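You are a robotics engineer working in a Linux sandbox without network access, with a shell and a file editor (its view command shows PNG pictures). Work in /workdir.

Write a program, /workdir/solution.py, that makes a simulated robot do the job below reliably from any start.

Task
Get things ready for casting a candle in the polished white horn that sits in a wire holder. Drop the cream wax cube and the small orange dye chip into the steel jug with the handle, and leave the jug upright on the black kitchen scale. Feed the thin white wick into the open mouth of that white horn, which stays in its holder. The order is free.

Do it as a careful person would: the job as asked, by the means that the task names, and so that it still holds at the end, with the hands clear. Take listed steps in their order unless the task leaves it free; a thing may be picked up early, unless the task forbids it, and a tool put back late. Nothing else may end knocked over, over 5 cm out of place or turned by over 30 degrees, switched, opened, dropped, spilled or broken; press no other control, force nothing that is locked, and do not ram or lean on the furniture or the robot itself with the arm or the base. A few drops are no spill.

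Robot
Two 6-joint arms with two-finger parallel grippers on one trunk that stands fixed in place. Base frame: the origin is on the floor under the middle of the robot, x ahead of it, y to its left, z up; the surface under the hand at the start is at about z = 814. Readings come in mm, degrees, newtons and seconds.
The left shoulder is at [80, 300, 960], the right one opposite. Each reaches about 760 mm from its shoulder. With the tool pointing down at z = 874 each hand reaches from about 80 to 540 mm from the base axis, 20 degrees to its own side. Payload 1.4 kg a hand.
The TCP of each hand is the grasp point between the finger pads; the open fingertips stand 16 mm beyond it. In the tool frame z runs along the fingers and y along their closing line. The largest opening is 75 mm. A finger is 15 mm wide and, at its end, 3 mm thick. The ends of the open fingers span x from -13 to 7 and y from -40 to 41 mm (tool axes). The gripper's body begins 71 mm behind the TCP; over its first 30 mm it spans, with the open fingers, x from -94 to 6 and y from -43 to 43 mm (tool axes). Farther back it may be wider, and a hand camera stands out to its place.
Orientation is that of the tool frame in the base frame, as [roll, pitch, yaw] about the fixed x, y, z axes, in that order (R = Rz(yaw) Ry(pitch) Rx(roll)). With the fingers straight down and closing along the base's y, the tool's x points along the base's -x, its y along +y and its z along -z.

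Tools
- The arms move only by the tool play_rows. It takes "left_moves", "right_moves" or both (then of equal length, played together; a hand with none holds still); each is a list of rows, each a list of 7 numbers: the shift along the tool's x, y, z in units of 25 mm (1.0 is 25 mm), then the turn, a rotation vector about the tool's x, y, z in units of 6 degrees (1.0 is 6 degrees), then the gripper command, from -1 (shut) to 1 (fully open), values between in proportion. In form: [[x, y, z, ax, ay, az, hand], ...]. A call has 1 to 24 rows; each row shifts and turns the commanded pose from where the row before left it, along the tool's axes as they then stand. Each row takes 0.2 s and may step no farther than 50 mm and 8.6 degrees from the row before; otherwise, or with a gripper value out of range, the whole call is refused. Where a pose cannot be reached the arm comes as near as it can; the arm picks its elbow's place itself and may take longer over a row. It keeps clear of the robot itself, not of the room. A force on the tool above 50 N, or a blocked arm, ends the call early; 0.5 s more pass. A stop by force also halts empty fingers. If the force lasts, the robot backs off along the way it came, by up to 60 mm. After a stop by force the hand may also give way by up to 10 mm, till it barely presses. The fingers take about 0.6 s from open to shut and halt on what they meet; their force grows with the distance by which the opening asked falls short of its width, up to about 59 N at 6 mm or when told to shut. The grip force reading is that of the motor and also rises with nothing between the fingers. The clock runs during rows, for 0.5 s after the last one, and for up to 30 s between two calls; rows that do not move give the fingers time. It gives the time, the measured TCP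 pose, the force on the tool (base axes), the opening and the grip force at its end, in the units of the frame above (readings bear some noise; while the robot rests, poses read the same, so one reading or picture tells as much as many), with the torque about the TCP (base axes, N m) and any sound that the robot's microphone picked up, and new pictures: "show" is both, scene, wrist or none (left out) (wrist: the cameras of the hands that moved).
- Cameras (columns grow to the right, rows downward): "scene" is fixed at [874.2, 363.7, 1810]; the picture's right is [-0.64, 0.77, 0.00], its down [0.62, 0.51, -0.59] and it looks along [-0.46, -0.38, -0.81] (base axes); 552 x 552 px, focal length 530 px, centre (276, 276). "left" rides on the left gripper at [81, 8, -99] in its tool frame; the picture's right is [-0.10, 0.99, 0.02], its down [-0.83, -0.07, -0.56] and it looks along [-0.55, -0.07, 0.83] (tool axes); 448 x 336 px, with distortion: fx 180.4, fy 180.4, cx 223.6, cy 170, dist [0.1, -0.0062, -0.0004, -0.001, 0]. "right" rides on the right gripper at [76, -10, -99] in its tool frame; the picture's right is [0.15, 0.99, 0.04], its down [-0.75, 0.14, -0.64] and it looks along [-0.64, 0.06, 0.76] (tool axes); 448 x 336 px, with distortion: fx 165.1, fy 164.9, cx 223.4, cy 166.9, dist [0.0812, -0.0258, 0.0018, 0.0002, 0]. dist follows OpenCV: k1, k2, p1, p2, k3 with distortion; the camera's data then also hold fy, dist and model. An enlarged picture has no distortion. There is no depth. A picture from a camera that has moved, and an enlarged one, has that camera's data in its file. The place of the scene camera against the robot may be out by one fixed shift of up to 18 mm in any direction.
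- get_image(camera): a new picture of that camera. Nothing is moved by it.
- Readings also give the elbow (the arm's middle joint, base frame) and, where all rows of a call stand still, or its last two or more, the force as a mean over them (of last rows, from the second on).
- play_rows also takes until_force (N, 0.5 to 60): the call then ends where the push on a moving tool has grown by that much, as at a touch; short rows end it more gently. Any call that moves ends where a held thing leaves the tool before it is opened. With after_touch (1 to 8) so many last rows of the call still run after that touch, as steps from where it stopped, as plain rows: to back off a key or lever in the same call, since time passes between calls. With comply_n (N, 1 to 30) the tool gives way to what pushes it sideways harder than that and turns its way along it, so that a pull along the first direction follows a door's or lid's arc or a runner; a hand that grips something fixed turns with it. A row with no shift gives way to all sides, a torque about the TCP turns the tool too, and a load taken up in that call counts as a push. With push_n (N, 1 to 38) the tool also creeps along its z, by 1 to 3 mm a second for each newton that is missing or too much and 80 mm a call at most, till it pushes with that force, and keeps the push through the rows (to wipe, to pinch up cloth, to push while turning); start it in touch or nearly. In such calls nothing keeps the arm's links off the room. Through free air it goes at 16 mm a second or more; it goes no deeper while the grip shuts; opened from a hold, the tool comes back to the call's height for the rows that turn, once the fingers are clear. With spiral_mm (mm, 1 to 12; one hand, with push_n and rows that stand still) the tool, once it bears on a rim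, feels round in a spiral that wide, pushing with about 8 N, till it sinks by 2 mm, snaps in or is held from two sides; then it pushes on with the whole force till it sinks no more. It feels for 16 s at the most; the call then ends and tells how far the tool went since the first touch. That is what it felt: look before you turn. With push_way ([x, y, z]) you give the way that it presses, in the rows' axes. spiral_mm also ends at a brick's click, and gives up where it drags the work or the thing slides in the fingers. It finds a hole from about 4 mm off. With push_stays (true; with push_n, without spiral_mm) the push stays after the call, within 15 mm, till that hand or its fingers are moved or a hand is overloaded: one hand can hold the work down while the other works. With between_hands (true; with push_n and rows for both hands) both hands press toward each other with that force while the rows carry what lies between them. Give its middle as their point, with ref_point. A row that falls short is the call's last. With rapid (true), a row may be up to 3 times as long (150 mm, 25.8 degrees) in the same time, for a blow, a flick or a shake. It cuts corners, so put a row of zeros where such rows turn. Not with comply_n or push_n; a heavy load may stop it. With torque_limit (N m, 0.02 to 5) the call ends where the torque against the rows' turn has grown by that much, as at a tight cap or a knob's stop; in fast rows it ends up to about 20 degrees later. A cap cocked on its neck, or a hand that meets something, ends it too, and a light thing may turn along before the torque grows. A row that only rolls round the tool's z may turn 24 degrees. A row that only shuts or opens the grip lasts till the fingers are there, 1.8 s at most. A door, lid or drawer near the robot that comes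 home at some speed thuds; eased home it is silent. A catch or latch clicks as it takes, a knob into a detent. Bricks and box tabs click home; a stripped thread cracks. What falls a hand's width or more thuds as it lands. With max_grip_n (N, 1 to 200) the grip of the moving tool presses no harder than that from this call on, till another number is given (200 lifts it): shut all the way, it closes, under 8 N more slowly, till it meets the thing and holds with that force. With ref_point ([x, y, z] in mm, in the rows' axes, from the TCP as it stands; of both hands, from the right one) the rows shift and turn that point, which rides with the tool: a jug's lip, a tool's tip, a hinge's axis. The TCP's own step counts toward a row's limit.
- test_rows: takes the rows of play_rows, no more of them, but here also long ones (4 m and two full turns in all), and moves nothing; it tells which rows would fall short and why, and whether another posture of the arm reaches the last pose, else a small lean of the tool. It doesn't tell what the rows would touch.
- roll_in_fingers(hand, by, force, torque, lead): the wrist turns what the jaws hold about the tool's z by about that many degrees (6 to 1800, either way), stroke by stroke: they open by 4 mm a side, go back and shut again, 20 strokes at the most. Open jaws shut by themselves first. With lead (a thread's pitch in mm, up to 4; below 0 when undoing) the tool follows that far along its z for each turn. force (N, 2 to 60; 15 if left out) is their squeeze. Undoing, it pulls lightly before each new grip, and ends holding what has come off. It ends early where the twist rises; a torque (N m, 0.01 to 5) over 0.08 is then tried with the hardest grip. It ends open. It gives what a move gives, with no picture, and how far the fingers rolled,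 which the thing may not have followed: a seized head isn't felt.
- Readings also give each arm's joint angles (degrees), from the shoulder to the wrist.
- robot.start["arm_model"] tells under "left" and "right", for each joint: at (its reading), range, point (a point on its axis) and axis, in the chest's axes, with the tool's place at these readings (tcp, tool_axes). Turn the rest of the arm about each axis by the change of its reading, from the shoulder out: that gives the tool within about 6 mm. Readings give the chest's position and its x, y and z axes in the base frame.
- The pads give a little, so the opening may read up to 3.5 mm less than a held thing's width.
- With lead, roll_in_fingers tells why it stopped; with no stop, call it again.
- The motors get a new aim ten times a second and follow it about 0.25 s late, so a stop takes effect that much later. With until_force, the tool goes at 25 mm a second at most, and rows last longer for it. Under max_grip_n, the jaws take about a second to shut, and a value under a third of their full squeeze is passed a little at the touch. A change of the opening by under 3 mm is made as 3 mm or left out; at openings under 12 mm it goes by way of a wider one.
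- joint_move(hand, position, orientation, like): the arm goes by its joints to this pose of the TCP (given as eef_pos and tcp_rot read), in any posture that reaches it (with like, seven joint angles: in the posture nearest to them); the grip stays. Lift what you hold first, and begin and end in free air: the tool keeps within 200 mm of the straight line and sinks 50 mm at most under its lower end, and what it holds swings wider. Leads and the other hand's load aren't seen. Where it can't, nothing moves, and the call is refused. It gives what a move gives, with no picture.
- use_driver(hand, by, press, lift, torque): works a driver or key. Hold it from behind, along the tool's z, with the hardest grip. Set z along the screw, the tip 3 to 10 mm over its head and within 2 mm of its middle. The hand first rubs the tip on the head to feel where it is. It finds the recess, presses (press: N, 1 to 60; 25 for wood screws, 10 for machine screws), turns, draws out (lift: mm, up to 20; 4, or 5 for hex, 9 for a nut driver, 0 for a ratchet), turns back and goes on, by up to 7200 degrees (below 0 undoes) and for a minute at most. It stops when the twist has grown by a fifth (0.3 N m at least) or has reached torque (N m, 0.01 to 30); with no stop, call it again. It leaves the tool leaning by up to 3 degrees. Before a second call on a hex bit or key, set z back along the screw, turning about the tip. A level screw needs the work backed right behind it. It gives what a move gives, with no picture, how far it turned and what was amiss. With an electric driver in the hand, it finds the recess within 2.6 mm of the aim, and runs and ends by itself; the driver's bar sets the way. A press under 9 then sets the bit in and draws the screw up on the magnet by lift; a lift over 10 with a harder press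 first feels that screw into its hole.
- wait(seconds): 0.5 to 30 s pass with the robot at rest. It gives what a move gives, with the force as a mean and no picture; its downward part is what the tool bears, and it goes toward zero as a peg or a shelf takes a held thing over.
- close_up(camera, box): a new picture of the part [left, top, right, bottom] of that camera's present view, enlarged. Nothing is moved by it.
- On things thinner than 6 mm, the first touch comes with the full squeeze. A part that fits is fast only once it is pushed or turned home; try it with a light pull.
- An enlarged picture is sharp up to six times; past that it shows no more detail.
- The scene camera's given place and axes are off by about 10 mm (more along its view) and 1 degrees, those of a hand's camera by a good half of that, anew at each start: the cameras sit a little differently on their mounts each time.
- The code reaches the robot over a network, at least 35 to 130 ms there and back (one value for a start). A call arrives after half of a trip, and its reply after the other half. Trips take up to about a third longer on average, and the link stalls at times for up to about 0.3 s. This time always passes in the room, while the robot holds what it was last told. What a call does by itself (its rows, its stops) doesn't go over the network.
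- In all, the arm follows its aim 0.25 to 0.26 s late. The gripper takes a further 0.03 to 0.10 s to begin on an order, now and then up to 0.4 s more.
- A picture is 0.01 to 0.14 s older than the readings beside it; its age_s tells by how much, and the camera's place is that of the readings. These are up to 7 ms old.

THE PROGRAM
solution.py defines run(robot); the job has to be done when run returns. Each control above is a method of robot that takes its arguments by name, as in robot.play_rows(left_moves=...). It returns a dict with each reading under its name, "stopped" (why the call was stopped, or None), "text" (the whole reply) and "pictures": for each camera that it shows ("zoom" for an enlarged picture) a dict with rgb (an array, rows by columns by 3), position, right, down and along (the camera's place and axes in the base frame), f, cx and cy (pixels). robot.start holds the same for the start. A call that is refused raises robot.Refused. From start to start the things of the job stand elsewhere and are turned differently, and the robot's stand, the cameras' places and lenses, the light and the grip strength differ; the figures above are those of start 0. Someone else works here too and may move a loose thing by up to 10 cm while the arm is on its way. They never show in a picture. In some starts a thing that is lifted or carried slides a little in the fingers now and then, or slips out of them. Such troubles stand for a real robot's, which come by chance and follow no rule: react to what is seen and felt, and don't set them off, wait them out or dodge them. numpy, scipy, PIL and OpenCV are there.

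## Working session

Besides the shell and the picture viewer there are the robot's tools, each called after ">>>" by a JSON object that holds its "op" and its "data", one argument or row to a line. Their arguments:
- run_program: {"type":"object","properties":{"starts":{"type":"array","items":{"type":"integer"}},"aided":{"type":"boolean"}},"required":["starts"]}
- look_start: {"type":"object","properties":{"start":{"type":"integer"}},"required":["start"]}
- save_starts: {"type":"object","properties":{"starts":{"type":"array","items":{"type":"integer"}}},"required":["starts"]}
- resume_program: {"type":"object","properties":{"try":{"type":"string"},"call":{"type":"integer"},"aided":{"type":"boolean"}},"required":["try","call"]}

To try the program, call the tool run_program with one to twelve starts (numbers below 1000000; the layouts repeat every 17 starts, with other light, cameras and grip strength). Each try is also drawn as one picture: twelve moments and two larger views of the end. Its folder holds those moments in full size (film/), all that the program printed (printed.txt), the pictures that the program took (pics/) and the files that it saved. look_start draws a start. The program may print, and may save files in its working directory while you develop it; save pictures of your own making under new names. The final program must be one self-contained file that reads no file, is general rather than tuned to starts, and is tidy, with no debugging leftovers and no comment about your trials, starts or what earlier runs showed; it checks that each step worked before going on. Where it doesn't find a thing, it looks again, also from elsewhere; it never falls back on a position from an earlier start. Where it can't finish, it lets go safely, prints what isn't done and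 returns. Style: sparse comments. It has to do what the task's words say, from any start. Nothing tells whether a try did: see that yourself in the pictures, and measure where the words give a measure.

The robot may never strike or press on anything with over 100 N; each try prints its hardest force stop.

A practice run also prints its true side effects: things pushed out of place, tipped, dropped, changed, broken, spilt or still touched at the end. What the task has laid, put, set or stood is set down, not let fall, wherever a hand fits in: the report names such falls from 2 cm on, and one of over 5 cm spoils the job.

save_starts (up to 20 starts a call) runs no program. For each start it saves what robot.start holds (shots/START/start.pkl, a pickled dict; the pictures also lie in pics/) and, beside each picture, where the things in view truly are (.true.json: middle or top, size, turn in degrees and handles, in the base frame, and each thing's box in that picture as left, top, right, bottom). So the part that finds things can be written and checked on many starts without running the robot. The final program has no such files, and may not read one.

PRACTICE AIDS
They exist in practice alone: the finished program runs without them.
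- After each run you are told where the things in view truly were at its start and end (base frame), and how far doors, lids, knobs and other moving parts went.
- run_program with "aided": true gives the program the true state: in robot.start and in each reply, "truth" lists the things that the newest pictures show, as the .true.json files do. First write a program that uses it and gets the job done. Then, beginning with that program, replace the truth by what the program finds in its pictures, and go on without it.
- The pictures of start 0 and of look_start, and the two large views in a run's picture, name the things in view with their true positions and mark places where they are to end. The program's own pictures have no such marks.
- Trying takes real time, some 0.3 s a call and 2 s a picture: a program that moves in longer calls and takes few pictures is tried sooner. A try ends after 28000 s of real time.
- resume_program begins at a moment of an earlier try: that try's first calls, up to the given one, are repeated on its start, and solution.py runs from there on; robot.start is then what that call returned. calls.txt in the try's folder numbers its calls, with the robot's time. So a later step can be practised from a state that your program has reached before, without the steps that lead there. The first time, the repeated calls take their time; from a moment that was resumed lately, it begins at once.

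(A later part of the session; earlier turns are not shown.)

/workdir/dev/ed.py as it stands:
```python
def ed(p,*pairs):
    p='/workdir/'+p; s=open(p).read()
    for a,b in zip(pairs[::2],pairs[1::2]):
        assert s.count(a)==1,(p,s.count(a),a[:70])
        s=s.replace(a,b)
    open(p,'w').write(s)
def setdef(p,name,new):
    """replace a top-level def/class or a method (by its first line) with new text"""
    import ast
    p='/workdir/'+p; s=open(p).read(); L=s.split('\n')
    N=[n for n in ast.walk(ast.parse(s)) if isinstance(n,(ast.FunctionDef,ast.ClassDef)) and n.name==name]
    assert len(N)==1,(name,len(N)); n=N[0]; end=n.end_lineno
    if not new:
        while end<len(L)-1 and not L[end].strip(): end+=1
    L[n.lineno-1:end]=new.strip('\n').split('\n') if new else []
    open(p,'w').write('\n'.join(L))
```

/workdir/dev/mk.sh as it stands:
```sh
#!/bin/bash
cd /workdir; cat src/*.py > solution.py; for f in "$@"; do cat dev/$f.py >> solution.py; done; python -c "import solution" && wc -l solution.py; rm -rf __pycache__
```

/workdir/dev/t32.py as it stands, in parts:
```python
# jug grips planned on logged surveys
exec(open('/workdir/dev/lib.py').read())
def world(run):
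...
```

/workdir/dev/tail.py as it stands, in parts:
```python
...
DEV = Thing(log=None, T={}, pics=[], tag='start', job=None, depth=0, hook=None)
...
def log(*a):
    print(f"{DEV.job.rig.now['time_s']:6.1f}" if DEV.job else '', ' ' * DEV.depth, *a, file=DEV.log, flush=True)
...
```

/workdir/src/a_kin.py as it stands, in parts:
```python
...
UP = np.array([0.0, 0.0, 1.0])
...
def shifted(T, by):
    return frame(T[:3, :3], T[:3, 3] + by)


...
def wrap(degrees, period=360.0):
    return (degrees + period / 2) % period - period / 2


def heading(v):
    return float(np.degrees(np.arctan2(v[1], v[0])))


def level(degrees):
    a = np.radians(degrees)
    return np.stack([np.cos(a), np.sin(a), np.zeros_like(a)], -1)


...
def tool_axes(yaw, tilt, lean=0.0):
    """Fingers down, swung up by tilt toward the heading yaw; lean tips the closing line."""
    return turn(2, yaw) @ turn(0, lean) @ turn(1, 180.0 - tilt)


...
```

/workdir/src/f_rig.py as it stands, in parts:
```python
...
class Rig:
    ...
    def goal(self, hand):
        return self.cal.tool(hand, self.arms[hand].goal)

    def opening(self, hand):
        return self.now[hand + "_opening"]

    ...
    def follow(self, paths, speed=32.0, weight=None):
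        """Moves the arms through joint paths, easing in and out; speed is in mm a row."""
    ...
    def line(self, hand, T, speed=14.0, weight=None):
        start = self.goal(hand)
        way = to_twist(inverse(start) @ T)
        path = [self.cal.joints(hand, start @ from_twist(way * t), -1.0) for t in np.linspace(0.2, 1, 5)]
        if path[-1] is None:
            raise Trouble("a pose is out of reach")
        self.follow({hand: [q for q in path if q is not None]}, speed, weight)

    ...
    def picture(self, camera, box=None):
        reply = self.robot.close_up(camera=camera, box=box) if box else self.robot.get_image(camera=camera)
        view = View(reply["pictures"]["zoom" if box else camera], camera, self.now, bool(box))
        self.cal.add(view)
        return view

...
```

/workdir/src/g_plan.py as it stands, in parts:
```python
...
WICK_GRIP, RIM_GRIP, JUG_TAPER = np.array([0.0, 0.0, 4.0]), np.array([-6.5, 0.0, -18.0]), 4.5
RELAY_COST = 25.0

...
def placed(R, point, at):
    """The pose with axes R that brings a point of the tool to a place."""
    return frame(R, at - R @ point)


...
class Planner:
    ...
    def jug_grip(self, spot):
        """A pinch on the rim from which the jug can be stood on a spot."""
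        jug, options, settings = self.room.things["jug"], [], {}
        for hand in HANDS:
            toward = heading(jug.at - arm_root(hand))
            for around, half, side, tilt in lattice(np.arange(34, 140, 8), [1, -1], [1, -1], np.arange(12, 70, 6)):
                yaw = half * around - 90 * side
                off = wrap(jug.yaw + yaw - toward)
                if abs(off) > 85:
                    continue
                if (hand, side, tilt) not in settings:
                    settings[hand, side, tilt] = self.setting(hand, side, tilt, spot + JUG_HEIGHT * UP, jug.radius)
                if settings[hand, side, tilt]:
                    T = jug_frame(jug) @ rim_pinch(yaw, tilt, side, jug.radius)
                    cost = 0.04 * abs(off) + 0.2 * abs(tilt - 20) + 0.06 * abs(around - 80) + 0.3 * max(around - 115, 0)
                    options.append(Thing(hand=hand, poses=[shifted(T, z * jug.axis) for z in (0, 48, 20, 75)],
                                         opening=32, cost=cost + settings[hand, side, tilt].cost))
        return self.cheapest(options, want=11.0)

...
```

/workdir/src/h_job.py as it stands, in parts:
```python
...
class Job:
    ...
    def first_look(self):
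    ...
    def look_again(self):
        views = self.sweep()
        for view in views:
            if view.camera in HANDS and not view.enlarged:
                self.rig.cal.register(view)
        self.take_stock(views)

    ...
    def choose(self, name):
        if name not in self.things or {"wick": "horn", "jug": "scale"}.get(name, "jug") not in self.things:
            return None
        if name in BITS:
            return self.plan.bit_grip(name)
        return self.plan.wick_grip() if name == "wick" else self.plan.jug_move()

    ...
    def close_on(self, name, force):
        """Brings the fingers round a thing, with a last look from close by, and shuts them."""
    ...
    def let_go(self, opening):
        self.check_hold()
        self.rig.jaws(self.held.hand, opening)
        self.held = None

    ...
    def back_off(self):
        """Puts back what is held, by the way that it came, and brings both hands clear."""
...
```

>>> {"op": "run_program", "data": {
  "starts": [20,51,55,6,34,47,35],
  "aided": true
}}

```text
start 20: the program ran to its end; ended at 74 s after 69 calls; force stops 0; side effects: none; picture: runs/018_start20/film.png
truly, at the start (base frame, mm): wax cube middle [456.0, 29.0, 822.0], turned 132.0 degrees; big wax jug middle [485.0, 202.0, 872.0], turned 120.0 degrees; dye chip middle [417.0, -78.0, 814.0], turned -69.0 degrees; kitchen scale pan top [441.0, -218.0, 826.0], turned -113.0 degrees; tabbed wick middle [583.0, -91.0, 860.0], turned -112.0 degrees; polished horn middle [780.0, -58.0, 946.0], turned -20.0 degrees; kitchen scale middle [425.0, -211.0, 818.0], turned -113.0 degrees; kitchen scale tare button middle [330.0, -227.0, 827.0], slid to -0.0 (shut 0.0, open 2.0); slotted wick bar middle [562.0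, -315.0, 812.0], turned -116.0 degrees; funnel middle [484.0, -492.0, 869.0], turned 111.0 degrees; lighter button middle [626.0, -271.0, 832.0], slid to -0.0 (shut 0.0, open 6.0); slotted wick bar middle [591.0, -189.0, 812.0], turned -94.0 degrees; dye tray middle [611.0, 232.0, 813.0], turned -62.0 degrees; lighter safety slide middle [629.0, -245.0, 831.0], slid to -0.0 (shut 0.0, open 6.0); long lighter middle [624.0, -286.0, 819.0], turned -96.0 degrees; cow horn middle [297.0, -593.0, 827.0], turned -110.0 degrees
truly, at the end (base frame, mm): wax cube middle [456.0, 29.0, 822.0], turned 132.0 degrees; big wax jug middle [445.0, -209.0, 889.0], turned 124.0 degrees; dye chip middle [417.0, -78.0, 814.0], turned -69.0 degrees; kitchen scale pan top [441.0, -218.0, 826.0], turned -113.0 degrees; tabbed wick middle [583.0, -91.0, 860.0], turned -112.0 degrees; polished horn middle [780.0, -58.0, 946.0], turned -20.0 degrees; kitchen scale tare button middle [330.0, -227.0, 827.0], slid to -0.0 (shut 0.0, open 2.0); funnel middle [484.0, -492.0, 869.0], turned 111.0 degrees; kitchen scale middle [425.0, -211.0, 818.0], turned -113.0 degrees; cow horn middle [297.0, -593.0, 827.0], turned -110.0 degrees; slotted wick bar middle [562.0, -315.0, 812.0], turned -116.0 degrees; lighter button middle [626.0, -271.0, 832.0], slid to -0.0 (shut 0.0, open 6.0); dye tray middle [611.0, 232.0, 813.0], turned -62.0 degrees; lighter safety slide middle [629.0, -245.0, 831.0], slid to -0.0 (shut 0.0, open 6.0); slotted wick bar middle [591.0, -189.0, 812.0], turned -94.0 degrees; long lighter middle [624.0, -286.0, 819.0], turned -96.0 degrees
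truly, parts that move: kitchen scale tare button slides from 0 (shut) to 2 (open) mm: -0 at the start, -0 to -0 on the way, -0 at the end; lighter button slides from 0 (shut) to 6 (open) mm: -0 at the start, -0 to -0 on the way, -0 at the end; lighter safety slide slides from 0 (shut) to 6 (open) mm: -0 at the start, -0 to -0 on the way, -0 at the end
Done.

start 51: the program ran to its end; ended at 84 s after 74 calls; force stops 0; side effects: none; picture: runs/018_start51/film.png
truly, at the start (base frame, mm): wax cube middle [528.0, -94.0, 827.0], turned 95.0 degrees; big wax jug middle [381.0, 222.0, 877.0], turned 32.0 degrees; dye chip middle [354.0, 27.0, 819.0], turned -167.0 degrees; kitchen scale pan top [498.0, -264.0, 832.0], turned -66.0 degrees; tabbed wick middle [586.0, -122.0, 866.0], turned -102.0 degrees; polished horn middle [755.0, -25.0, 953.0], turned -14.0 degrees; kitchen scale tare button middle [429.0, -352.0, 833.0], slid to -0.0 (shut 0.0, open 2.0); kitchen scale middle [482.0, -271.0, 823.0], turned -66.0 degrees; dye tray middle [527.0, 173.0, 818.0], turned -126.0 degrees; stirring stick middle [565.0, 486.0, 817.0], turned -68.0 degrees; slotted wick bar middle [623.0, -326.0, 817.0], turned -87.0 degrees; slotted wick bar middle [613.0, -207.0, 817.0], turned -82.0 degrees; lighter button middle [661.0, -301.0, 837.0], slid to -0.0 (shut 0.0, open 6.0); lighter safety slide middle [663.0, -274.0, 836.0], slid to -0.0 (shut 0.0, open 6.0); long lighter middle [661.0, -316.0, 824.0], turned -93.0 degrees; wax tray middle [723.0, 156.0, 823.0], turned -91.0 degrees
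truly, at the end (base frame, mm): wax cube middle [528.0, -94.0, 827.0], turned 95.0 degrees; big wax jug middle [520.0, -266.0, 895.0], turned -11.0 degrees; dye chip middle [354.0, 27.0, 819.0], turned -167.0 degrees; kitchen scale pan top [498.0, -264.0, 832.0], turned -66.0 degrees; tabbed wick middle [586.0, -122.0, 866.0], turned -102.0 degrees; polished horn middle [755.0, -25.0, 953.0], turned -14.0 degrees; kitchen scale tare button middle [429.0, -352.0, 833.0], slid to -0.0 (shut 0.0, open 2.0); kitchen scale middle [482.0, -271.0, 823.0], turned -66.0 degrees; dye tray middle [527.0, 173.0, 818.0], turned -126.0 degrees; stirring stick middle [565.0, 486.0, 817.0], turned -68.0 degrees; cow horn middle [401.0, -665.0, 832.0], turned -99.0 degrees; slotted wick bar middle [623.0, -326.0, 817.0], turned -87.0 degrees; lighter button middle [661.0, -301.0, 837.0], slid to -0.0 (shut 0.0, open 6.0); slotted wick bar middle [613.0, -207.0, 817.0], turned -82.0 degrees; lighter safety slide middle [663.0, -274.0, 836.0], slid to -0.0 (shut 0.0, open 6.0); long lighter middle [661.0, -316.0, 824.0], turned -93.0 degrees
truly, parts that move: kitchen scale tare button slides from 0 (shut) to 2 (open) mm: -0 at the start, -0 to -0 on the way, -0 at the end; lighter button slides from 0 (shut) to 6 (open) mm: -0 at the start, -0 to -0 on the way, -0 at the end; lighter safety slide slides from 0 (shut) to 6 (open) mm: -0 at the start, -0 to -0 on the way, -0 at the end
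Done.

start 55: the program ran to its end; ended at 78 s after 72 calls; force stops 0; side effects: none; picture: runs/018_start55/film.png
truly, at the start (base frame, mm): wax cube middle [316.0, 60.0, 804.0], turned -157.0 degrees; big wax jug middle [411.0, 139.0, 853.0], turned 112.0 degrees; dye chip middle [387.0, -34.0, 796.0], turned -10.0 degrees; kitchen scale pan top [452.0, -161.0, 808.0], turned -65.0 degrees; tabbed wick middle [573.0, -42.0, 841.0], turned -98.0 degrees; polished horn middle [727.0, 61.0, 926.0], turned 12.0 degrees; kitchen scale tare button middle [386.0, -248.0, 809.0], slid to -0.0 (shut 0.0, open 2.0); kitchen scale middle [437.0, -168.0, 800.0], turned -65.0 degrees; dye tray middle [530.0, 208.0, 795.0], turned -108.0 degrees; funnel middle [551.0, -451.0, 849.0], turned -80.0 degrees; slotted wick bar middle [594.0, -259.0, 794.0], turned -71.0 degrees; cow horn middle [395.0, -560.0, 809.0], turned -98.0 degrees; lighter button middle [635.0, -174.0, 814.0], slid to -0.0 (shut 0.0, open 6.0); slotted wick bar middle [589.0, -111.0, 794.0], turned -81.0 degrees; lighter safety slide middle [632.0, -148.0, 812.0], slid to -0.0 (shut 0.0, open 6.0); long lighter middle [637.0, -188.0, 801.0], turned -84.0 degrees
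truly, at the end (base frame, mm): wax cube middle [316.0, 60.0, 804.0], turned -157.0 degrees; big wax jug middle [473.0, -140.0, 869.0], turned 70.0 degrees; dye chip middle [387.0, -34.0, 796.0], turned -10.0 degrees; kitchen scale pan top [452.0, -161.0, 808.0], turned -65.0 degrees; tabbed wick middle [573.0, -42.0, 841.0], turned -98.0 degrees; polished horn middle [727.0, 61.0, 926.0], turned 12.0 degrees; kitchen scale tare button middle [386.0, -248.0, 809.0], slid to -0.0 (shut 0.0, open 2.0); cow horn middle [395.0, -560.0, 809.0], turned -98.0 degrees; funnel middle [551.0, -451.0, 849.0], turned -80.0 degrees; kitchen scale middle [437.0, -168.0, 800.0], turned -65.0 degrees; dye tray middle [530.0, 208.0, 795.0], turned -108.0 degrees; slotted wick bar middle [594.0, -259.0, 794.0], turned -71.0 degrees; stirring stick middle [467.0, 599.0, 794.0], turned -55.0 degrees; lighter button middle [635.0, -174.0, 814.0], slid to -0.0 (shut 0.0, open 6.0); lighter safety slide middle [632.0, -148.0, 812.0], slid to -0.0 (shut 0.0, open 6.0); slotted wick bar middle [589.0, -111.0, 794.0], turned -81.0 degrees
truly, parts that move: kitchen scale tare button slides from 0 (shut) to 2 (open) mm: -0 at the start, -0 to -0 on the way, -0 at the end; lighter button slides from 0 (shut) to 6 (open) mm: -0 at the start, -0 to -0 on the way, -0 at the end; lighter safety slide slides from 0 (shut) to 6 (open) mm: -0 at the start, -0 to -0 on the way, -0 at the end
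Done.

start 6: the program ran to its end; ended at 67 s after 66 calls; force stops 0; side effects: none; picture: runs/018_start6/film.png
truly, at the start (base frame, mm): wax cube middle [327.0, 52.0, 832.0], turned -39.0 degrees; big wax jug middle [389.0, 206.0, 883.0], turned -8.0 degrees; dye chip middle [548.0, 71.0, 824.0], turned 115.0 degrees; kitchen scale pan top [438.0, -173.0, 837.0], turned -99.0 degrees; tabbed wick middle [586.0, -28.0, 871.0], turned -104.0 degrees; polished horn middle [734.0, 56.0, 959.0], turned -9.0 degrees; dye tray middle [534.0, 254.0, 823.0], turned -63.0 degrees; linseed oil bottle middle [439.0, 387.0, 890.0], turned -172.0 degrees; kitchen scale tare button middle [331.0, -209.0, 838.0], slid to -0.0 (shut 0.0, open 2.0); oil bottle cap middle [439.0, 387.0, 957.0], turned -172.0 degrees; kitchen scale middle [421.0, -170.0, 828.0], turned -99.0 degrees; funnel middle [506.0, -413.0, 879.0], turned -63.0 degrees; slotted wick bar middle [559.0, -274.0, 822.0], turned -140.0 degrees; wax tray middle [691.0, 329.0, 828.0], turned -65.0 degrees; cow horn middle [362.0, -574.0, 837.0], turned -101.0 degrees; lighter button middle [633.0, -186.0, 842.0], slid to -0.0 (shut 0.0, open 6.0)
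truly, at the end (base frame, mm): wax cube middle [327.0, 52.0, 832.0], turned -39.0 degrees; big wax jug middle [460.0, -184.0, 900.0], turned -44.0 degrees; dye chip middle [548.0, 71.0, 824.0], turned 115.0 degrees; kitchen scale pan top [438.0, -173.0, 837.0], turned -99.0 degrees; tabbed wick middle [586.0, -28.0, 871.0], turned -104.0 degrees; polished horn middle [734.0, 56.0, 959.0], turned -9.0 degrees; oil bottle cap middle [439.0, 387.0, 957.0], turned -172.0 degrees; linseed oil bottle middle [439.0, 387.0, 890.0], turned -172.0 degrees; funnel middle [506.0, -413.0, 879.0], turned -63.0 degrees; kitchen scale tare button middle [331.0, -209.0, 838.0], slid to -0.0 (shut 0.0, open 2.0); cow horn middle [362.0, -574.0, 837.0], turned -101.0 degrees; kitchen scale middle [421.0, -170.0, 828.0], turned -99.0 degrees; dye tray middle [534.0, 254.0, 823.0], turned -63.0 degrees; slotted wick bar middle [559.0, -274.0, 822.0], turned -140.0 degrees; stirring stick middle [516.0, 577.0, 822.0], turned -87.0 degrees; lighter button middle [633.0, -186.0, 842.0], slid to -0.0 (shut 0.0, open 6.0)
truly, parts that move: kitchen scale tare button slides from 0 (shut) to 2 (open) mm: -0 at the start, -0 to -0 on the way, -0 at the end; lighter button slides from 0 (shut) to 6 (open) mm: -0 at the start, -0 to -0 on the way, -0 at the end; lighter safety slide slides from 0 (shut) to 6 (open) mm: -0 at the start, -0 to -0 on the way, -0 at the end
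Done.

start 34: the program ran to its end; ended at 78 s after 71 calls; force stops 0; side effects: none; picture: runs/018_start34/film.png
truly, at the start (base frame, mm): wax cube middle [528.0, -94.0, 827.0], turned 95.0 degrees; big wax jug middle [381.0, 222.0, 877.0], turned 32.0 degrees; dye chip middle [354.0, 27.0, 819.0], turned -167.0 degrees; kitchen scale pan top [498.0, -264.0, 832.0], turned -66.0 degrees; tabbed wick middle [586.0, -122.0, 866.0], turned -102.0 degrees; polished horn middle [755.0, -25.0, 953.0], turned -14.0 degrees; kitchen scale tare button middle [429.0, -352.0, 833.0], slid to -0.0 (shut 0.0, open 2.0); kitchen scale middle [482.0, -271.0, 823.0], turned -66.0 degrees; dye tray middle [527.0, 173.0, 818.0], turned -126.0 degrees; stirring stick middle [565.0, 486.0, 817.0], turned -68.0 degrees; slotted wick bar middle [623.0, -326.0, 817.0], turned -87.0 degrees; slotted wick bar middle [613.0, -207.0, 817.0], turned -82.0 degrees; lighter button middle [661.0, -301.0, 837.0], slid to -0.0 (shut 0.0, open 6.0); lighter safety slide middle [663.0, -274.0, 836.0], slid to -0.0 (shut 0.0, open 6.0); long lighter middle [661.0, -316.0, 824.0], turned -93.0 degrees; wax tray middle [723.0, 156.0, 823.0], turned -91.0 degrees
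truly, at the end (base frame, mm): wax cube middle [528.0, -94.0, 827.0], turned 95.0 degrees; big wax jug middle [523.0, -271.0, 895.0], turned -22.0 degrees; dye chip middle [354.0, 27.0, 819.0], turned -167.0 degrees; kitchen scale pan top [498.0, -264.0, 832.0], turned -66.0 degrees; tabbed wick middle [586.0, -122.0, 866.0], turned -102.0 degrees; polished horn middle [755.0, -25.0, 953.0], turned -14.0 degrees; kitchen scale tare button middle [429.0, -352.0, 833.0], slid to -0.0 (shut 0.0, open 2.0); kitchen scale middle [482.0, -271.0, 823.0], turned -66.0 degrees; dye tray middle [527.0, 173.0, 818.0], turned -126.0 degrees; stirring stick middle [565.0, 486.0, 817.0], turned -68.0 degrees; cow horn middle [401.0, -665.0, 832.0], turned -99.0 degrees; slotted wick bar middle [623.0, -326.0, 817.0], turned -87.0 degrees; lighter button middle [661.0, -301.0, 837.0], slid to -0.0 (shut 0.0, open 6.0); slotted wick bar middle [613.0, -207.0, 817.0], turned -82.0 degrees; lighter safety slide middle [663.0, -274.0, 836.0], slid to -0.0 (shut 0.0, open 6.0); long lighter middle [661.0, -316.0, 824.0], turned -93.0 degrees
truly, parts that move: kitchen scale tare button slides from 0 (shut) to 2 (open) mm: -0 at the start, -0 to -0 on the way, -0 at the end; lighter button slides from 0 (shut) to 6 (open) mm: -0 at the start, -0 to -0 on the way, -0 at the end; lighter safety slide slides from 0 (shut) to 6 (open) mm: -0 at the start, -0 to -0 on the way, -0 at the end
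Done.

start 47: the program ran to its end; ended at 116 s after 104 calls; force stops 0; side effects: none; picture: runs/018_start47/film.png
truly, at the start (base frame, mm): wax cube middle [354.0, 30.0, 815.0], turned -164.0 degrees; big wax jug middle [367.0, 205.0, 866.0], turned 152.0 degrees; dye chip middle [424.0, 55.0, 808.0], turned 65.0 degrees; kitchen scale pan top [473.0, -161.0, 820.0], turned -83.0 degrees; tabbed wick middle [568.0, -11.0, 855.0], turned -83.0 degrees; polished horn middle [743.0, 89.0, 941.0], turned 17.0 degrees; kitchen scale tare button middle [381.0, -225.0, 821.0], slid to -0.0 (shut 0.0, open 2.0); funnel middle [443.0, 424.0, 863.0], turned 74.0 degrees; dye tray middle [505.0, 268.0, 807.0], turned -134.0 degrees; kitchen scale middle [456.0, -163.0, 812.0], turned -83.0 degrees; cow horn middle [396.0, -552.0, 821.0], turned -98.0 degrees; slotted wick bar middle [602.0, -229.0, 805.0], turned -101.0 degrees; lighter button middle [646.0, -154.0, 826.0], slid to -0.0 (shut 0.0, open 6.0); slotted wick bar middle [600.0, -89.0, 805.0], turned -81.0 degrees; lighter safety slide middle [644.0, -127.0, 824.0], slid to -0.0 (shut 0.0, open 6.0); long lighter middle [648.0, -169.0, 813.0], turned -84.0 degrees
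truly, at the end (base frame, mm): wax cube middle [354.0, 30.0, 815.0], turned -164.0 degrees; big wax jug middle [457.0, -164.0, 883.0], turned -166.0 degrees; dye chip middle [424.0, 55.0, 808.0], turned 65.0 degrees; kitchen scale pan top [473.0, -161.0, 820.0], turned -83.0 degrees; tabbed wick middle [568.0, -11.0, 855.0], turned -83.0 degrees; polished horn middle [743.0, 89.0, 941.0], turned 17.0 degrees; funnel middle [443.0, 424.0, 863.0], turned 74.0 degrees; kitchen scale tare button middle [381.0, -225.0, 821.0], slid to -0.0 (shut 0.0, open 2.0); cow horn middle [396.0, -552.0, 821.0], turned -98.0 degrees; dye tray middle [505.0, 268.0, 807.0], turned -134.0 degrees; kitchen scale middle [456.0, -163.0, 812.0], turned -83.0 degrees; slotted wick bar middle [602.0, -229.0, 805.0], turned -101.0 degrees; stirring stick middle [495.0, 594.0, 805.0], turned -68.0 degrees; lighter button middle [646.0, -154.0, 826.0], slid to -0.0 (shut 0.0, open 6.0)
truly, parts that move: kitchen scale tare button slides from 0 (shut) to 2 (open) mm: -0 at the start, -0 to -0 on the way, -0 at the end; lighter button slides from 0 (shut) to 6 (open) mm: -0 at the start, -0 to -0 on the way, -0 at the end; lighter safety slide slides from 0 (shut) to 6 (open) mm: -0 at the start, -0 to -0 on the way, -0 at the end
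Done.

start 35: the program ran to its end; ended at 81 s after 74 calls; force stops 0; side effects: none; picture: runs/018_start35/film.png
truly, at the start (base frame, mm): wax cube middle [475.0, -39.0, 847.0], turned -13.0 degrees; big wax jug middle [395.0, 144.0, 898.0], turned 136.0 degrees; dye chip middle [514.0, 41.0, 839.0], turned -120.0 degrees; kitchen scale pan top [402.0, -294.0, 852.0], turned -105.0 degrees; tabbed wick middle [541.0, -162.0, 887.0], turned -101.0 degrees; polished horn middle [746.0, -120.0, 975.0], turned -16.0 degrees; kitchen scale middle [385.0, -289.0, 843.0], turned -105.0 degrees; kitchen scale tare button middle [291.0, -320.0, 853.0], slid to -0.0 (shut 0.0, open 2.0); slotted wick bar middle [554.0, -252.0, 837.0], turned 87.0 degrees; slotted wick bar middle [535.0, -404.0, 837.0], turned -67.0 degrees; funnel middle [485.0, 339.0, 895.0], turned -89.0 degrees; lighter button middle [594.0, -294.0, 858.0], slid to -0.0 (shut 0.0, open 6.0); lighter safety slide middle [597.0, -267.0, 856.0], slid to -0.0 (shut 0.0, open 6.0); long lighter middle [592.0, -309.0, 844.0], turned -96.0 degrees; candle snuffer middle [643.0, -352.0, 852.0], turned -96.0 degrees; dye tray middle [565.0, 205.0, 838.0], turned -85.0 degrees
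truly, at the end (base frame, mm): wax cube middle [475.0, -39.0, 847.0], turned -13.0 degrees; big wax jug middle [402.0, -270.0, 916.0], turned 139.0 degrees; dye chip middle [514.0, 41.0, 839.0], turned -120.0 degrees; kitchen scale pan top [402.0, -294.0, 852.0], turned -105.0 degrees; tabbed wick middle [541.0, -162.0, 887.0], turned -101.0 degrees; polished horn middle [746.0, -120.0, 975.0], turned -16.0 degrees; kitchen scale tare button middle [291.0, -320.0, 853.0], slid to -0.0 (shut 0.0, open 2.0); funnel middle [485.0, 339.0, 895.0], turned -89.0 degrees; kitchen scale middle [385.0, -289.0, 843.0], turned -105.0 degrees; oil bottle cap middle [439.0, -577.0, 974.0], turned 146.0 degrees; linseed oil bottle middle [439.0, -577.0, 906.0], turned 146.0 degrees; slotted wick bar middle [535.0, -404.0, 837.0], turned -67.0 degrees; slotted wick bar middle [554.0, -252.0, 837.0], turned 87.0 degrees; lighter button middle [594.0, -294.0, 858.0], slid to -0.0 (shut 0.0, open 6.0); lighter safety slide middle [597.0, -267.0, 856.0], slid to -0.0 (shut 0.0, open 6.0); dye tray middle [565.0, 205.0, 838.0], turned -85.0 degrees
truly, parts that move: kitchen scale tare button slides from 0 (shut) to 2 (open) mm: -0 at the start, -0 to -0 on the way, -0 at the end; lighter button slides from 0 (shut) to 6 (open) mm: -0 at the start, -0 to -0 on the way, -0 at the end; lighter safety slide slides from 0 (shut) to 6 (open) mm: -0 at the start, -0 to -0 on the way, -0 at the end
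Done.
```

```bash
cd /workdir && sed -i 's/jaws 30 /jaws 3. /' dev/t30.py && python dev/t30.py '018_*' | cut -c1-170; sed -n '/== jug/,$p' runs/018_start47/log.txt | cut -c1-190 | grep -v cands | head -70
```

```text
/018_start6 l t48 F 50.9 open 10.2 10.2 10.2 10.2 10.2 10.2 | around   69 deep 17 lift [35. 40.] fz -4.3 
018_start20 l t54 F 54.0 open 9.6 7.5 7.5 6.9 6.9 6.9 | around  -84 deep 14 lift [40. 63.] fz -5.0 
018_start34 r t48 F 59.0 open 10.0 10.0 9.9 9.9 9.9 9.9 | around  -58 deep 12 lift [42. 44.] fz -4.0 
018_start35 r t48 F 51.2 open 8.8 7.0 7.0 7.0 7.0 7.0 | around  -44 deep 17 lift [23. 48.] fz -4.2 
018_start47 l t54 F 55.9 open 7.0 5.8 5.8 5.8 5.8 5.8 | around  -93 deep 12 lift [22. 60.] fz -5.0 
018_start47 r t24 F 55.9 open 6.1 6.1 6.1 6.1 | around  -81 deep 18 lift [22. 28.] fz -2.5 
018_start51 r t36 F 59.1 open 7.2 6.8 6.8 6.8 6.8 6.8 | around  -68 deep 18 lift [46. 47.] fz -4.1 
018_start55 r t30 F 53.7 open 6.5 6.5 6.3 6.3 6.3 | around   40 deep 13 lift [37. 48.] fz -3.5 
  22.3  == jug call 34 pic 31
  22.3   refit scale slr pic 34 [ 458.6 -161.7  820.8] fit 0.70 err [2.6 1.3 0.8]
  22.3   choose jug left at [411.1 226.6 916.7] t54 off-12 o32 room6 cost14
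  36.2   travel left [412.  228.8 993.3] lag [0.8 2.2 1.6] open 31.7
  36.2   refit jug slr pic 37 [387.6 193.7 930. ] fit 0.57 err [ 0.8 -0.7  1. ] dyaw 3
  36.2   choose jug left at [407.5 228.2 916.8] t54 off-5 o32 room6 cost13
  38.4   travel left [407.4 228.3 993.2] lag [-0.1  0.1  1.3] open 31.7
  40.0   settle [-0.1 -0.3  1.8] F [0.7, -0.4, 3.0] open 31.7
  40.0   refit jug slr pic 40 [386.9 193.1 929.9] fit 0.46 err [ 0.  -1.3  0.9] dyaw -1
  45.7   settle [-1.7 -0.5 -0.9] F [-0.5, -0.5, 1.3] open 31.7
  47.0   jaws 0 -> 7.0 55.9 call 51
  47.0   carry left at [407.7 228.2 966.8] t56 off-5 o8 room20 cost3
  50.8   settle [ 2.4 -2.4 -0.2] F [-1.0, -0.7, -6.7] open 5.8
  55.1   settle [ 0.   0.7 -2.6] F [-3.9, 3.2, -4.6] open 5.8
  58.4   settle [0.1 0.8 0.9] F [-10.7, 8.9, -5.9] open 5.8
  60.3   settle [ 1.2 -2.  -0.7] F [1.8, -1.2, -3.2] open 5.8
  60.3   refit scale slr pic 43 [ 457.8 -162.7  820.8] fit 0.60 err [1.8 0.3 0.8]
  63.0   settle [ 1.  -2.5 -0.4] F [-4.1, 5.5, -4.5] open 5.8
  68.1   jaws 32 -> 31.7 0.2 call 65
  76.9    jaws 75 -> 74.6 0.1 call 68
  76.9   refit jug slr pic 46 [ 494.7 -170.6  949.3] fit 0.25 err [-7.2  2.9  3.3] dyaw 4
  76.9   refit scale slr pic 46 [ 458.5 -162.   820.8] fit 0.65 err [2.5 1.  0.8]
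  76.9  choose jug right at [ 514.8 -136.4  927.8] t24 off-37 o32 room12 cost2
  76.9  == jug call 71 pic 46
  76.9   refit scale slr pic 49 [ 458.7 -161.6  820.8] fit 0.65 err [2.7 1.4 0.8]
  76.9   choose jug right at [ 514.8 -136.4  927.8] t24 off-37 o32 room12 cost2
  82.0   travel right [ 515.5 -136.7 1006.9] lag [ 0.7 -0.3  4.1] open 32.0
  82.0   refit jug slr pic 52 [ 502.3 -172.9  947.1] fit 0.65 err [0.4 0.6 1.1] dyaw -5
  82.0   choose jug right at [ 514.9 -136.3  928.1] t24 off-37 o32 room12 cost2
  83.8   travel right [ 516.8 -136.3 1005. ] lag [ 1.9 -0.   1.9] open 32.0
  85.4   settle [0.3 0.8 0.6] F [6.0, 2.9, 1.7] open 32.0
  85.4   refit jug slr pic 55 [ 503.  -172.6  946.6] fit 0.58 err [1.1 0.9 0.6] dyaw -2
  88.1   settle [-0.3  0.4  1. ] F [5.5, 2.2, 0.1] open 32.0
  89.3   jaws 0 -> 6.1 55.9 call 85
  89.3   carry right at [ 514.9 -136.3  951.4] t24 off-37 o8 room59 cost1
  93.3   settle [-1.3 -0.3  0.1] F [8.8, 3.0, -0.4] open 6.1
  98.2   settle [2.9 1.3 0.4] F [2.5, 0.8, -5.3] open 6.1
  98.2   refit scale slr pic 58 [ 458.3 -162.1  820.8] fit 0.55 err [2.3 0.9 0.8]
  99.7   settle [ 2.  -0.4 -0.7] F [3.9, 2.0, -1.8] open 6.1
 104.8   jaws 32 -> 32.0 0.2 call 97
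 111.9    jaws 75 -> 74.6 0.0 call 100
 111.9   travel right [ 354.  -353.9 1121.3] lag [-1.9 -0.5 -0.6] open 74.6
 111.9   refit jug slr pic 61 [ 478.7 -163.4  945.4] fit 0.52 err [-0.1 -4.8 -0.6] dyaw -2
 111.9   refit scale slr pic 61 [ 457.5 -166.2  820.8] fit 0.55 err [ 1.5 -3.2  0.8]
 111.9  == back call 103 pic 61
 111.9  
 115.5  cpu 16 pics 61
```

```bash
cd /workdir
python - <<'E'
import sys; sys.path.insert(0,'/workdir/dev')
from ed import *
ed('src/g_plan.py','[1, -1], [1, -1], np.arange(12, 70, 6)):','[1, -1], [1, -1], JUG_TILTS):','RELAY_COST = 25.0','JUG_TILTS, RELAY_COST = np.arange(12, 70, 6), 25.0')
E
cat > dev/pinch.py <<'E'


# ======== dev pinch test
PIN = Thing(k=1.0)
def rim_pinch(yaw, tilt, side, radius):
    R = tool_axes(yaw, tilt, side * JUG_TAPER)
    if PIN.k == 0: return placed(R, [0, 0, 6], radius * level(yaw + 90 * side) - 12 * UP)
    return placed(R, RIM_GRIP * PIN.k, (radius - 2.5) * level(yaw + 90 * side))
def _choose(s, name): return s.plan.jug_grip(np.r_[s.things['jug'].at[:2], s.room.top.z])
Job.choose = _choose
def _work(s):
    global JUG_TILTS
    s.first_look(); rig = s.rig
    combos = [(t, k) for t in (18, 30, 36, 42, 48) for k in (0, 0.6, 1.0)] + [(18, 1.4), (24, 1.4), (30, 1.4)]
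    np.random.default_rng(int(rig.cal.table * 100)).shuffle(combos)
    for tilt, PIN.k in combos:
        JUG_TILTS = [tilt]; ops = []; h0 = np.diff(DEV.T['big wax jug']['foot_top_z'])[0]; info = ''
        if abs(h0 - 125) > 8: break
        try:
            if not s.choose('jug'): continue
            g = s.close_on('jug', 200); h = g.hand; ops.append(rig.opening(h)); T = rig.goal(h)
            info = f"{h[0]} around {wrap(heading(T[:3,3]-g.thing.at)-DEV.T['big wax jug']['yaw']):.0f}"
            rig.follow({h: [rig.arms[h].goal]}, weight=0.6); rig.line(h, shifted(T, 40 * UP), 8.0, 1.0); ops.append(rig.opening(h))
            for d in ([0, -25, 42], [0, 20, 42], [0, -25, 42], [0, 20, 42], [0, 0, 40]): rig.line(h, shifted(T, d), 16.0)
            ops.append(rig.opening(h)); rig.picture(h)
            log('RESULT', tilt, PIN.k, info, ops, 'grow', np.diff(DEV.T['big wax jug']['foot_top_z'])[0] - h0)
            rig.line(h, T, 6.0); rig.line(h, shifted(T, -3 * UP), 1.0, 0.0); s.let_go(32); rig.line(h, shifted(T, 60 * UP), 9.0)
            s.things['jug'] = g.thing
        except Trouble as t:
            log('RESULT', tilt, PIN.k, info, ops, 'TROUBLE', str(t)[:60])
            s.back_off(); s.look_again()
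Job.work = _work
E
dev/mk.sh tail pinch
```

```text
2044 solution.py
```

>>> {"op": "run_program", "data": {
  "starts": [20,51,55,47,35],
  "aided": true
}}

```text
start 20: the program ran to its end; ended at 180 s after 158 calls; force stops 0; side effects: none; picture: runs/019_start20/film.png
truly, at the start (base frame, mm): wax cube middle [456.0, 29.0, 822.0], turned 132.0 degrees; big wax jug middle [485.0, 202.0, 872.0], turned 120.0 degrees; dye chip middle [417.0, -78.0, 814.0], turned -69.0 degrees; kitchen scale pan top [441.0, -218.0, 826.0], turned -113.0 degrees; tabbed wick middle [583.0, -91.0, 860.0], turned -112.0 degrees; polished horn middle [780.0, -58.0, 946.0], turned -20.0 degrees; kitchen scale middle [425.0, -211.0, 818.0], turned -113.0 degrees; kitchen scale tare button middle [330.0, -227.0, 827.0], slid to -0.0 (shut 0.0, open 2.0); slotted wick bar middle [562.0, -315.0, 812.0], turned -116.0 degrees; funnel middle [484.0, -492.0, 869.0], turned 111.0 degrees; lighter button middle [626.0, -271.0, 832.0], slid to -0.0 (shut 0.0, open 6.0); slotted wick bar middle [591.0, -189.0, 812.0], turned -94.0 degrees; dye tray middle [611.0, 232.0, 813.0], turned -62.0 degrees; lighter safety slide middle [629.0, -245.0, 831.0], slid to -0.0 (shut 0.0, open 6.0); long lighter middle [624.0, -286.0, 819.0], turned -96.0 degrees; cow horn middle [297.0, -593.0, 827.0], turned -110.0 degrees
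truly, at the end (base frame, mm): wax cube middle [456.0, 29.0, 822.0], turned 132.0 degrees; big wax jug middle [503.0, 203.0, 872.0], turned 141.0 degrees; dye chip middle [417.0, -78.0, 814.0], turned -69.0 degrees; kitchen scale pan top [441.0, -218.0, 826.0], turned -113.0 degrees; tabbed wick middle [583.0, -91.0, 860.0], turned -112.0 degrees; polished horn middle [780.0, -58.0, 946.0], turned -20.0 degrees; kitchen scale tare button middle [330.0, -227.0, 827.0], slid to -0.0 (shut 0.0, open 2.0); funnel middle [484.0, -492.0, 869.0], turned 111.0 degrees; kitchen scale middle [425.0, -211.0, 818.0], turned -113.0 degrees; cow horn middle [297.0, -593.0, 827.0], turned -110.0 degrees; slotted wick bar middle [562.0, -315.0, 812.0], turned -116.0 degrees; lighter button middle [626.0, -271.0, 832.0], slid to -0.0 (shut 0.0, open 6.0); dye tray middle [611.0, 232.0, 813.0], turned -62.0 degrees; lighter safety slide middle [629.0, -245.0, 831.0], slid to -0.0 (shut 0.0, open 6.0); slotted wick bar middle [591.0, -189.0, 812.0], turned -94.0 degrees; long lighter middle [624.0, -286.0, 819.0], turned -96.0 degrees
truly, parts that move: kitchen scale tare button slides from 0 (shut) to 2 (open) mm: -0 at the start, -0 to -0 on the way, -0 at the end; lighter button slides from 0 (shut) to 6 (open) mm: -0 at the start, -0 to -0 on the way, -0 at the end; lighter safety slide slides from 0 (shut) to 6 (open) mm: -0 at the start, -0 to -0 on the way, -0 at the end
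Not done: the wick is not in the horn; the wax cube is not in the jug; the dye chip is not in the jug; the jug is not on the scale

start 51: the program ran to its end; ended at 223 s after 178 calls; force stops 0; side effects: none; picture: runs/019_start51/film.png
truly, at the start (base frame, mm): wax cube middle [528.0, -94.0, 827.0], turned 95.0 degrees; big wax jug middle [381.0, 222.0, 877.0], turned 32.0 degrees; dye chip middle [354.0, 27.0, 819.0], turned -167.0 degrees; kitchen scale pan top [498.0, -264.0, 832.0], turned -66.0 degrees; tabbed wick middle [586.0, -122.0, 866.0], turned -102.0 degrees; polished horn middle [755.0, -25.0, 953.0], turned -14.0 degrees; kitchen scale tare button middle [429.0, -352.0, 833.0], slid to -0.0 (shut 0.0, open 2.0); kitchen scale middle [482.0, -271.0, 823.0], turned -66.0 degrees; dye tray middle [527.0, 173.0, 818.0], turned -126.0 degrees; stirring stick middle [565.0, 486.0, 817.0], turned -68.0 degrees; slotted wick bar middle [623.0, -326.0, 817.0], turned -87.0 degrees; slotted wick bar middle [613.0, -207.0, 817.0], turned -82.0 degrees; lighter button middle [661.0, -301.0, 837.0], slid to -0.0 (shut 0.0, open 6.0); lighter safety slide middle [663.0, -274.0, 836.0], slid to -0.0 (shut 0.0, open 6.0); long lighter middle [661.0, -316.0, 824.0], turned -93.0 degrees; wax tray middle [723.0, 156.0, 823.0], turned -91.0 degrees
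truly, at the end (base frame, mm): wax cube middle [528.0, -94.0, 827.0], turned 95.0 degrees; big wax jug middle [386.0, 233.0, 877.0], turned 57.0 degrees; dye chip middle [354.0, 27.0, 819.0], turned -167.0 degrees; kitchen scale pan top [498.0, -264.0, 832.0], turned -66.0 degrees; tabbed wick middle [586.0, -122.0, 866.0], turned -102.0 degrees; polished horn middle [755.0, -25.0, 953.0], turned -14.0 degrees; kitchen scale tare button middle [429.0, -352.0, 833.0], slid to -0.0 (shut 0.0, open 2.0); kitchen scale middle [482.0, -271.0, 823.0], turned -66.0 degrees; stirring stick middle [565.0, 486.0, 817.0], turned -68.0 degrees; dye tray middle [527.0, 173.0, 818.0], turned -126.0 degrees; cow horn middle [401.0, -665.0, 832.0], turned -99.0 degrees; slotted wick bar middle [623.0, -326.0, 817.0], turned -87.0 degrees; lighter button middle [661.0, -301.0, 837.0], slid to -0.0 (shut 0.0, open 6.0); slotted wick bar middle [613.0, -207.0, 817.0], turned -82.0 degrees; lighter safety slide middle [663.0, -274.0, 836.0], slid to -0.0 (shut 0.0, open 6.0); long lighter middle [661.0, -316.0, 824.0], turned -93.0 degrees
truly, parts that move: kitchen scale tare button slides from 0 (shut) to 2 (open) mm: -0 at the start, -0 to -0 on the way, -0 at the end; lighter button slides from 0 (shut) to 6 (open) mm: -0 at the start, -0 to -0 on the way, -0 at the end; lighter safety slide slides from 0 (shut) to 6 (open) mm: -0 at the start, -0 to -0 on the way, -0 at the end
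Not done: the wick is not in the horn; the wax cube is not in the jug; the dye chip is not in the jug; the jug is not on the scale

start 55: the program ran to its end; ended at 601 s after 510 calls; force stops 0; side effects: none; picture: runs/019_start55/film.png
truly, at the start (base frame, mm): wax cube middle [316.0, 60.0, 804.0], turned -157.0 degrees; big wax jug middle [411.0, 139.0, 853.0], turned 112.0 degrees; dye chip middle [387.0, -34.0, 796.0], turned -10.0 degrees; kitchen scale pan top [452.0, -161.0, 808.0], turned -65.0 degrees; tabbed wick middle [573.0, -42.0, 841.0], turned -98.0 degrees; polished horn middle [727.0, 61.0, 926.0], turned 12.0 degrees; kitchen scale tare button middle [386.0, -248.0, 809.0], slid to -0.0 (shut 0.0, open 2.0); kitchen scale middle [437.0, -168.0, 800.0], turned -65.0 degrees; dye tray middle [530.0, 208.0, 795.0], turned -108.0 degrees; funnel middle [551.0, -451.0, 849.0], turned -80.0 degrees; slotted wick bar middle [594.0, -259.0, 794.0], turned -71.0 degrees; cow horn middle [395.0, -560.0, 809.0], turned -98.0 degrees; lighter button middle [635.0, -174.0, 814.0], slid to -0.0 (shut 0.0, open 6.0); slotted wick bar middle [589.0, -111.0, 794.0], turned -81.0 degrees; lighter safety slide middle [632.0, -148.0, 812.0], slid to -0.0 (shut 0.0, open 6.0); long lighter middle [637.0, -188.0, 801.0], turned -84.0 degrees
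truly, at the end (base frame, mm): wax cube middle [316.0, 60.0, 804.0], turned -157.0 degrees; big wax jug middle [478.0, 77.0, 853.0], turned 142.0 degrees; dye chip middle [387.0, -34.0, 796.0], turned -10.0 degrees; kitchen scale pan top [452.0, -161.0, 808.0], turned -65.0 degrees; tabbed wick middle [573.0, -42.0, 841.0], turned -98.0 degrees; polished horn middle [727.0, 61.0, 926.0], turned 12.0 degrees; kitchen scale tare button middle [386.0, -248.0, 809.0], slid to -0.0 (shut 0.0, open 2.0); cow horn middle [395.0, -560.0, 809.0], turned -98.0 degrees; funnel middle [551.0, -451.0, 849.0], turned -80.0 degrees; kitchen scale middle [437.0, -168.0, 800.0], turned -65.0 degrees; dye tray middle [530.0, 208.0, 795.0], turned -108.0 degrees; slotted wick bar middle [594.0, -259.0, 794.0], turned -71.0 degrees; stirring stick middle [467.0, 599.0, 794.0], turned -55.0 degrees; lighter button middle [635.0, -174.0, 814.0], slid to -0.0 (shut 0.0, open 6.0); lighter safety slide middle [632.0, -148.0, 812.0], slid to -0.0 (shut 0.0, open 6.0); slotted wick bar middle [589.0, -111.0, 794.0], turned -81.0 degrees
truly, parts that move: kitchen scale tare button slides from 0 (shut) to 2 (open) mm: -0 at the start, -0 to -0 on the way, -0 at the end; lighter button slides from 0 (shut) to 6 (open) mm: -0 at the start, -0 to -0 on the way, -0 at the end; lighter safety slide slides from 0 (shut) to 6 (open) mm: -0 at the start, -0 to -0 on the way, -0 at the end
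Not done: the wick is not in the horn; the wax cube is not in the jug; the dye chip is not in the jug; the jug is not on the scale

start 47: the program ran to its end; ended at 67 s after 60 calls; force stops 0; side effects: none; picture: runs/019_start47/film.png
truly, at the start (base frame, mm): wax cube middle [354.0, 30.0, 815.0], turned -164.0 degrees; big wax jug middle [367.0, 205.0, 866.0], turned 152.0 degrees; dye chip middle [424.0, 55.0, 808.0], turned 65.0 degrees; kitchen scale pan top [473.0, -161.0, 820.0], turned -83.0 degrees; tabbed wick middle [568.0, -11.0, 855.0], turned -83.0 degrees; polished horn middle [743.0, 89.0, 941.0], turned 17.0 degrees; kitchen scale tare button middle [381.0, -225.0, 821.0], slid to -0.0 (shut 0.0, open 2.0); funnel middle [443.0, 424.0, 863.0], turned 74.0 degrees; dye tray middle [505.0, 268.0, 807.0], turned -134.0 degrees; kitchen scale middle [456.0, -163.0, 812.0], turned -83.0 degrees; cow horn middle [396.0, -552.0, 821.0], turned -98.0 degrees; slotted wick bar middle [602.0, -229.0, 805.0], turned -101.0 degrees; lighter button middle [646.0, -154.0, 826.0], slid to -0.0 (shut 0.0, open 6.0); slotted wick bar middle [600.0, -89.0, 805.0], turned -81.0 degrees; lighter safety slide middle [644.0, -127.0, 824.0], slid to -0.0 (shut 0.0, open 6.0); long lighter middle [648.0, -169.0, 813.0], turned -84.0 degrees
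truly, at the end (base frame, mm): wax cube middle [354.0, 30.0, 815.0], turned -164.0 degrees; big wax jug middle [373.0, 202.0, 866.0], turned 164.0 degrees; dye chip middle [424.0, 55.0, 808.0], turned 65.0 degrees; kitchen scale pan top [473.0, -161.0, 820.0], turned -83.0 degrees; tabbed wick middle [568.0, -11.0, 855.0], turned -83.0 degrees; polished horn middle [743.0, 89.0, 941.0], turned 17.0 degrees; funnel middle [443.0, 424.0, 863.0], turned 74.0 degrees; kitchen scale tare button middle [381.0, -225.0, 821.0], slid to -0.0 (shut 0.0, open 2.0); cow horn middle [396.0, -552.0, 821.0], turned -98.0 degrees; dye tray middle [505.0, 268.0, 807.0], turned -134.0 degrees; kitchen scale middle [456.0, -163.0, 812.0], turned -83.0 degrees; slotted wick bar middle [602.0, -229.0, 805.0], turned -101.0 degrees; stirring stick middle [495.0, 594.0, 805.0], turned -68.0 degrees; lighter button middle [646.0, -154.0, 826.0], slid to -0.0 (shut 0.0, open 6.0)
truly, parts that move: kitchen scale tare button slides from 0 (shut) to 2 (open) mm: -0 at the start, -0 to -0 on the way, -0 at the end; lighter button slides from 0 (shut) to 6 (open) mm: -0 at the start, -0 to -0 on the way, -0 at the end; lighter safety slide slides from 0 (shut) to 6 (open) mm: -0 at the start, -0 to -0 on the way, -0 at the end
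Not done: the wick is not in the horn; the wax cube is not in the jug; the dye chip is not in the jug; the jug is not on the scale

start 35: the program ran to its end; ended at 64 s after 59 calls; force stops 0; side effects: none; picture: runs/019_start35/film.png
truly, at the start (base frame, mm): wax cube middle [475.0, -39.0, 847.0], turned -13.0 degrees; big wax jug middle [395.0, 144.0, 898.0], turned 136.0 degrees; dye chip middle [514.0, 41.0, 839.0], turned -120.0 degrees; kitchen scale pan top [402.0, -294.0, 852.0], turned -105.0 degrees; tabbed wick middle [541.0, -162.0, 887.0], turned -101.0 degrees; polished horn middle [746.0, -120.0, 975.0], turned -16.0 degrees; kitchen scale middle [385.0, -289.0, 843.0], turned -105.0 degrees; kitchen scale tare button middle [291.0, -320.0, 853.0], slid to -0.0 (shut 0.0, open 2.0); slotted wick bar middle [554.0, -252.0, 837.0], turned 87.0 degrees; slotted wick bar middle [535.0, -404.0, 837.0], turned -67.0 degrees; funnel middle [485.0, 339.0, 895.0], turned -89.0 degrees; lighter button middle [594.0, -294.0, 858.0], slid to -0.0 (shut 0.0, open 6.0); lighter safety slide middle [597.0, -267.0, 856.0], slid to -0.0 (shut 0.0, open 6.0); long lighter middle [592.0, -309.0, 844.0], turned -96.0 degrees; candle snuffer middle [643.0, -352.0, 852.0], turned -96.0 degrees; dye tray middle [565.0, 205.0, 838.0], turned -85.0 degrees
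truly, at the end (base frame, mm): wax cube middle [475.0, -39.0, 847.0], turned -13.0 degrees; big wax jug middle [397.0, 137.0, 898.0], turned 143.0 degrees; dye chip middle [514.0, 41.0, 839.0], turned -120.0 degrees; kitchen scale pan top [402.0, -294.0, 852.0], turned -105.0 degrees; tabbed wick middle [541.0, -162.0, 887.0], turned -101.0 degrees; polished horn middle [746.0, -120.0, 975.0], turned -16.0 degrees; kitchen scale tare button middle [291.0, -320.0, 853.0], slid to -0.0 (shut 0.0, open 2.0); funnel middle [485.0, 339.0, 895.0], turned -89.0 degrees; kitchen scale middle [385.0, -289.0, 843.0], turned -105.0 degrees; oil bottle cap middle [439.0, -577.0, 974.0], turned 146.0 degrees; linseed oil bottle middle [439.0, -577.0, 906.0], turned 146.0 degrees; slotted wick bar middle [535.0, -404.0, 837.0], turned -67.0 degrees; slotted wick bar middle [554.0, -252.0, 837.0], turned 87.0 degrees; lighter button middle [594.0, -294.0, 858.0], slid to -0.0 (shut 0.0, open 6.0); lighter safety slide middle [597.0, -267.0, 856.0], slid to -0.0 (shut 0.0, open 6.0); dye tray middle [565.0, 205.0, 838.0], turned -85.0 degrees
truly, parts that move: kitchen scale tare button slides from 0 (shut) to 2 (open) mm: -0 at the start, -0 to -0 on the way, -0 at the end; lighter button slides from 0 (shut) to 6 (open) mm: -0 at the start, -0 to -0 on the way, -0 at the end; lighter safety slide slides from 0 (shut) to 6 (open) mm: -0 at the start, -0 to -0 on the way, -0 at the end
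Not done: the wick is not in the horn; the wax cube is not in the jug; the dye chip is not in the jug; the jug is not on the scale
```

```bash
cd /workdir && grep -H RESULT runs/019_*/log.txt | sed 's/runs.019_start//; s/.log.txt: *[0-9.]* *RESULT//' | sort -k2,2n -k3,3n -k1,1n | cut -c1-110 | sed 's/around//; s/TROUBLE stopped in row/T/'
```

```text
55 18 0 l  81 [5.2, 5.2, 5.2] grow -5.0
55 18 0.6 l  -77 [5.9, 5.9, 5.9] grow 4.0
55 18 1.0 l  -83 [6.5, 6.5, 6.5] grow 3.0
35 18 1.4 l  -73 [7.0, 7.0, 7.0] grow 5.0
55 18 1.4 l  82 [6.9, 6.9, 6.9] grow 4.0
47 24 1.4 l  -87 [7.4, 7.4, 7.4] grow 11.0
51 24 1.4 l  67 [8.0, 7.6, 7.6] grow 4.0
55 24 1.4 l  77 [6.7, 6.7, 6.5] grow 2.0
20 30 0 l  -67 [5.1, 5.1, 5.1] grow -4.0
51 30 0 l  73 [5.7, 5.7, 5.7] grow -5.0
55 30 0 l  73 [5.2, 5.2, 5.2] grow -2.0
20 30 0.6 l  -75 [5.4, 5.4, 5.4] grow 1.0
55 30 0.6 l  -76 [5.9, 5.9, 5.9] grow 1.0
20 30 1.0 l  -77 [5.7, 5.7, 5.4] grow 5.0
51 30 1.0 l  70 [6.5, 6.5, 6.5] grow 5.0
55 30 1.0 l  77 [6.1, 6.1, 6.1] grow 2.0
51 30 1.4 l  68 [7.6, 7.6, 7.6] grow 2.0
55 30 1.4 l  85 [7.3, 7.3, 7.3] grow -2.0
55 36 0 l  68 [5.7, 5.7, 5.7] grow -2.0
55 36 0.6 l  -78 [6.1, 6.1, 6.1] grow 0.0
51 36 1.0 l  61 [7.6, 4.6, 4.6] grow 7.0
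55 36 1.0 l  92 [7.6, 7.6, 7.6] grow 3.0
20 42 0 l  -72 [5.7, 5.7, 5.4] grow 5.0
55 42 0 l  74 [5.9, 5.9, 5.9] grow 1.0
55 42 0.6 l  -90 [6.3, 6.3, 6.3] grow 2.0
51 42 1.0 l  59 [8.7, 8.7, 8.7] grow -4.0
55 42 1.0 l  81 [8.2, 8.2, 8.2] grow 3.0
55 48 0 l  79 [6.9, 6.9, 6.7] grow 0.0
20 48 0.6 l  -79 [6.6, 6.6, 6.6] grow 2.0
55 48 0.6 l  -88 [8.0, 8.0, 7.8] grow -4.0
55 48 1.0 l  95 [9.7] T 7 (left hand): the held thing left the tool; 
```

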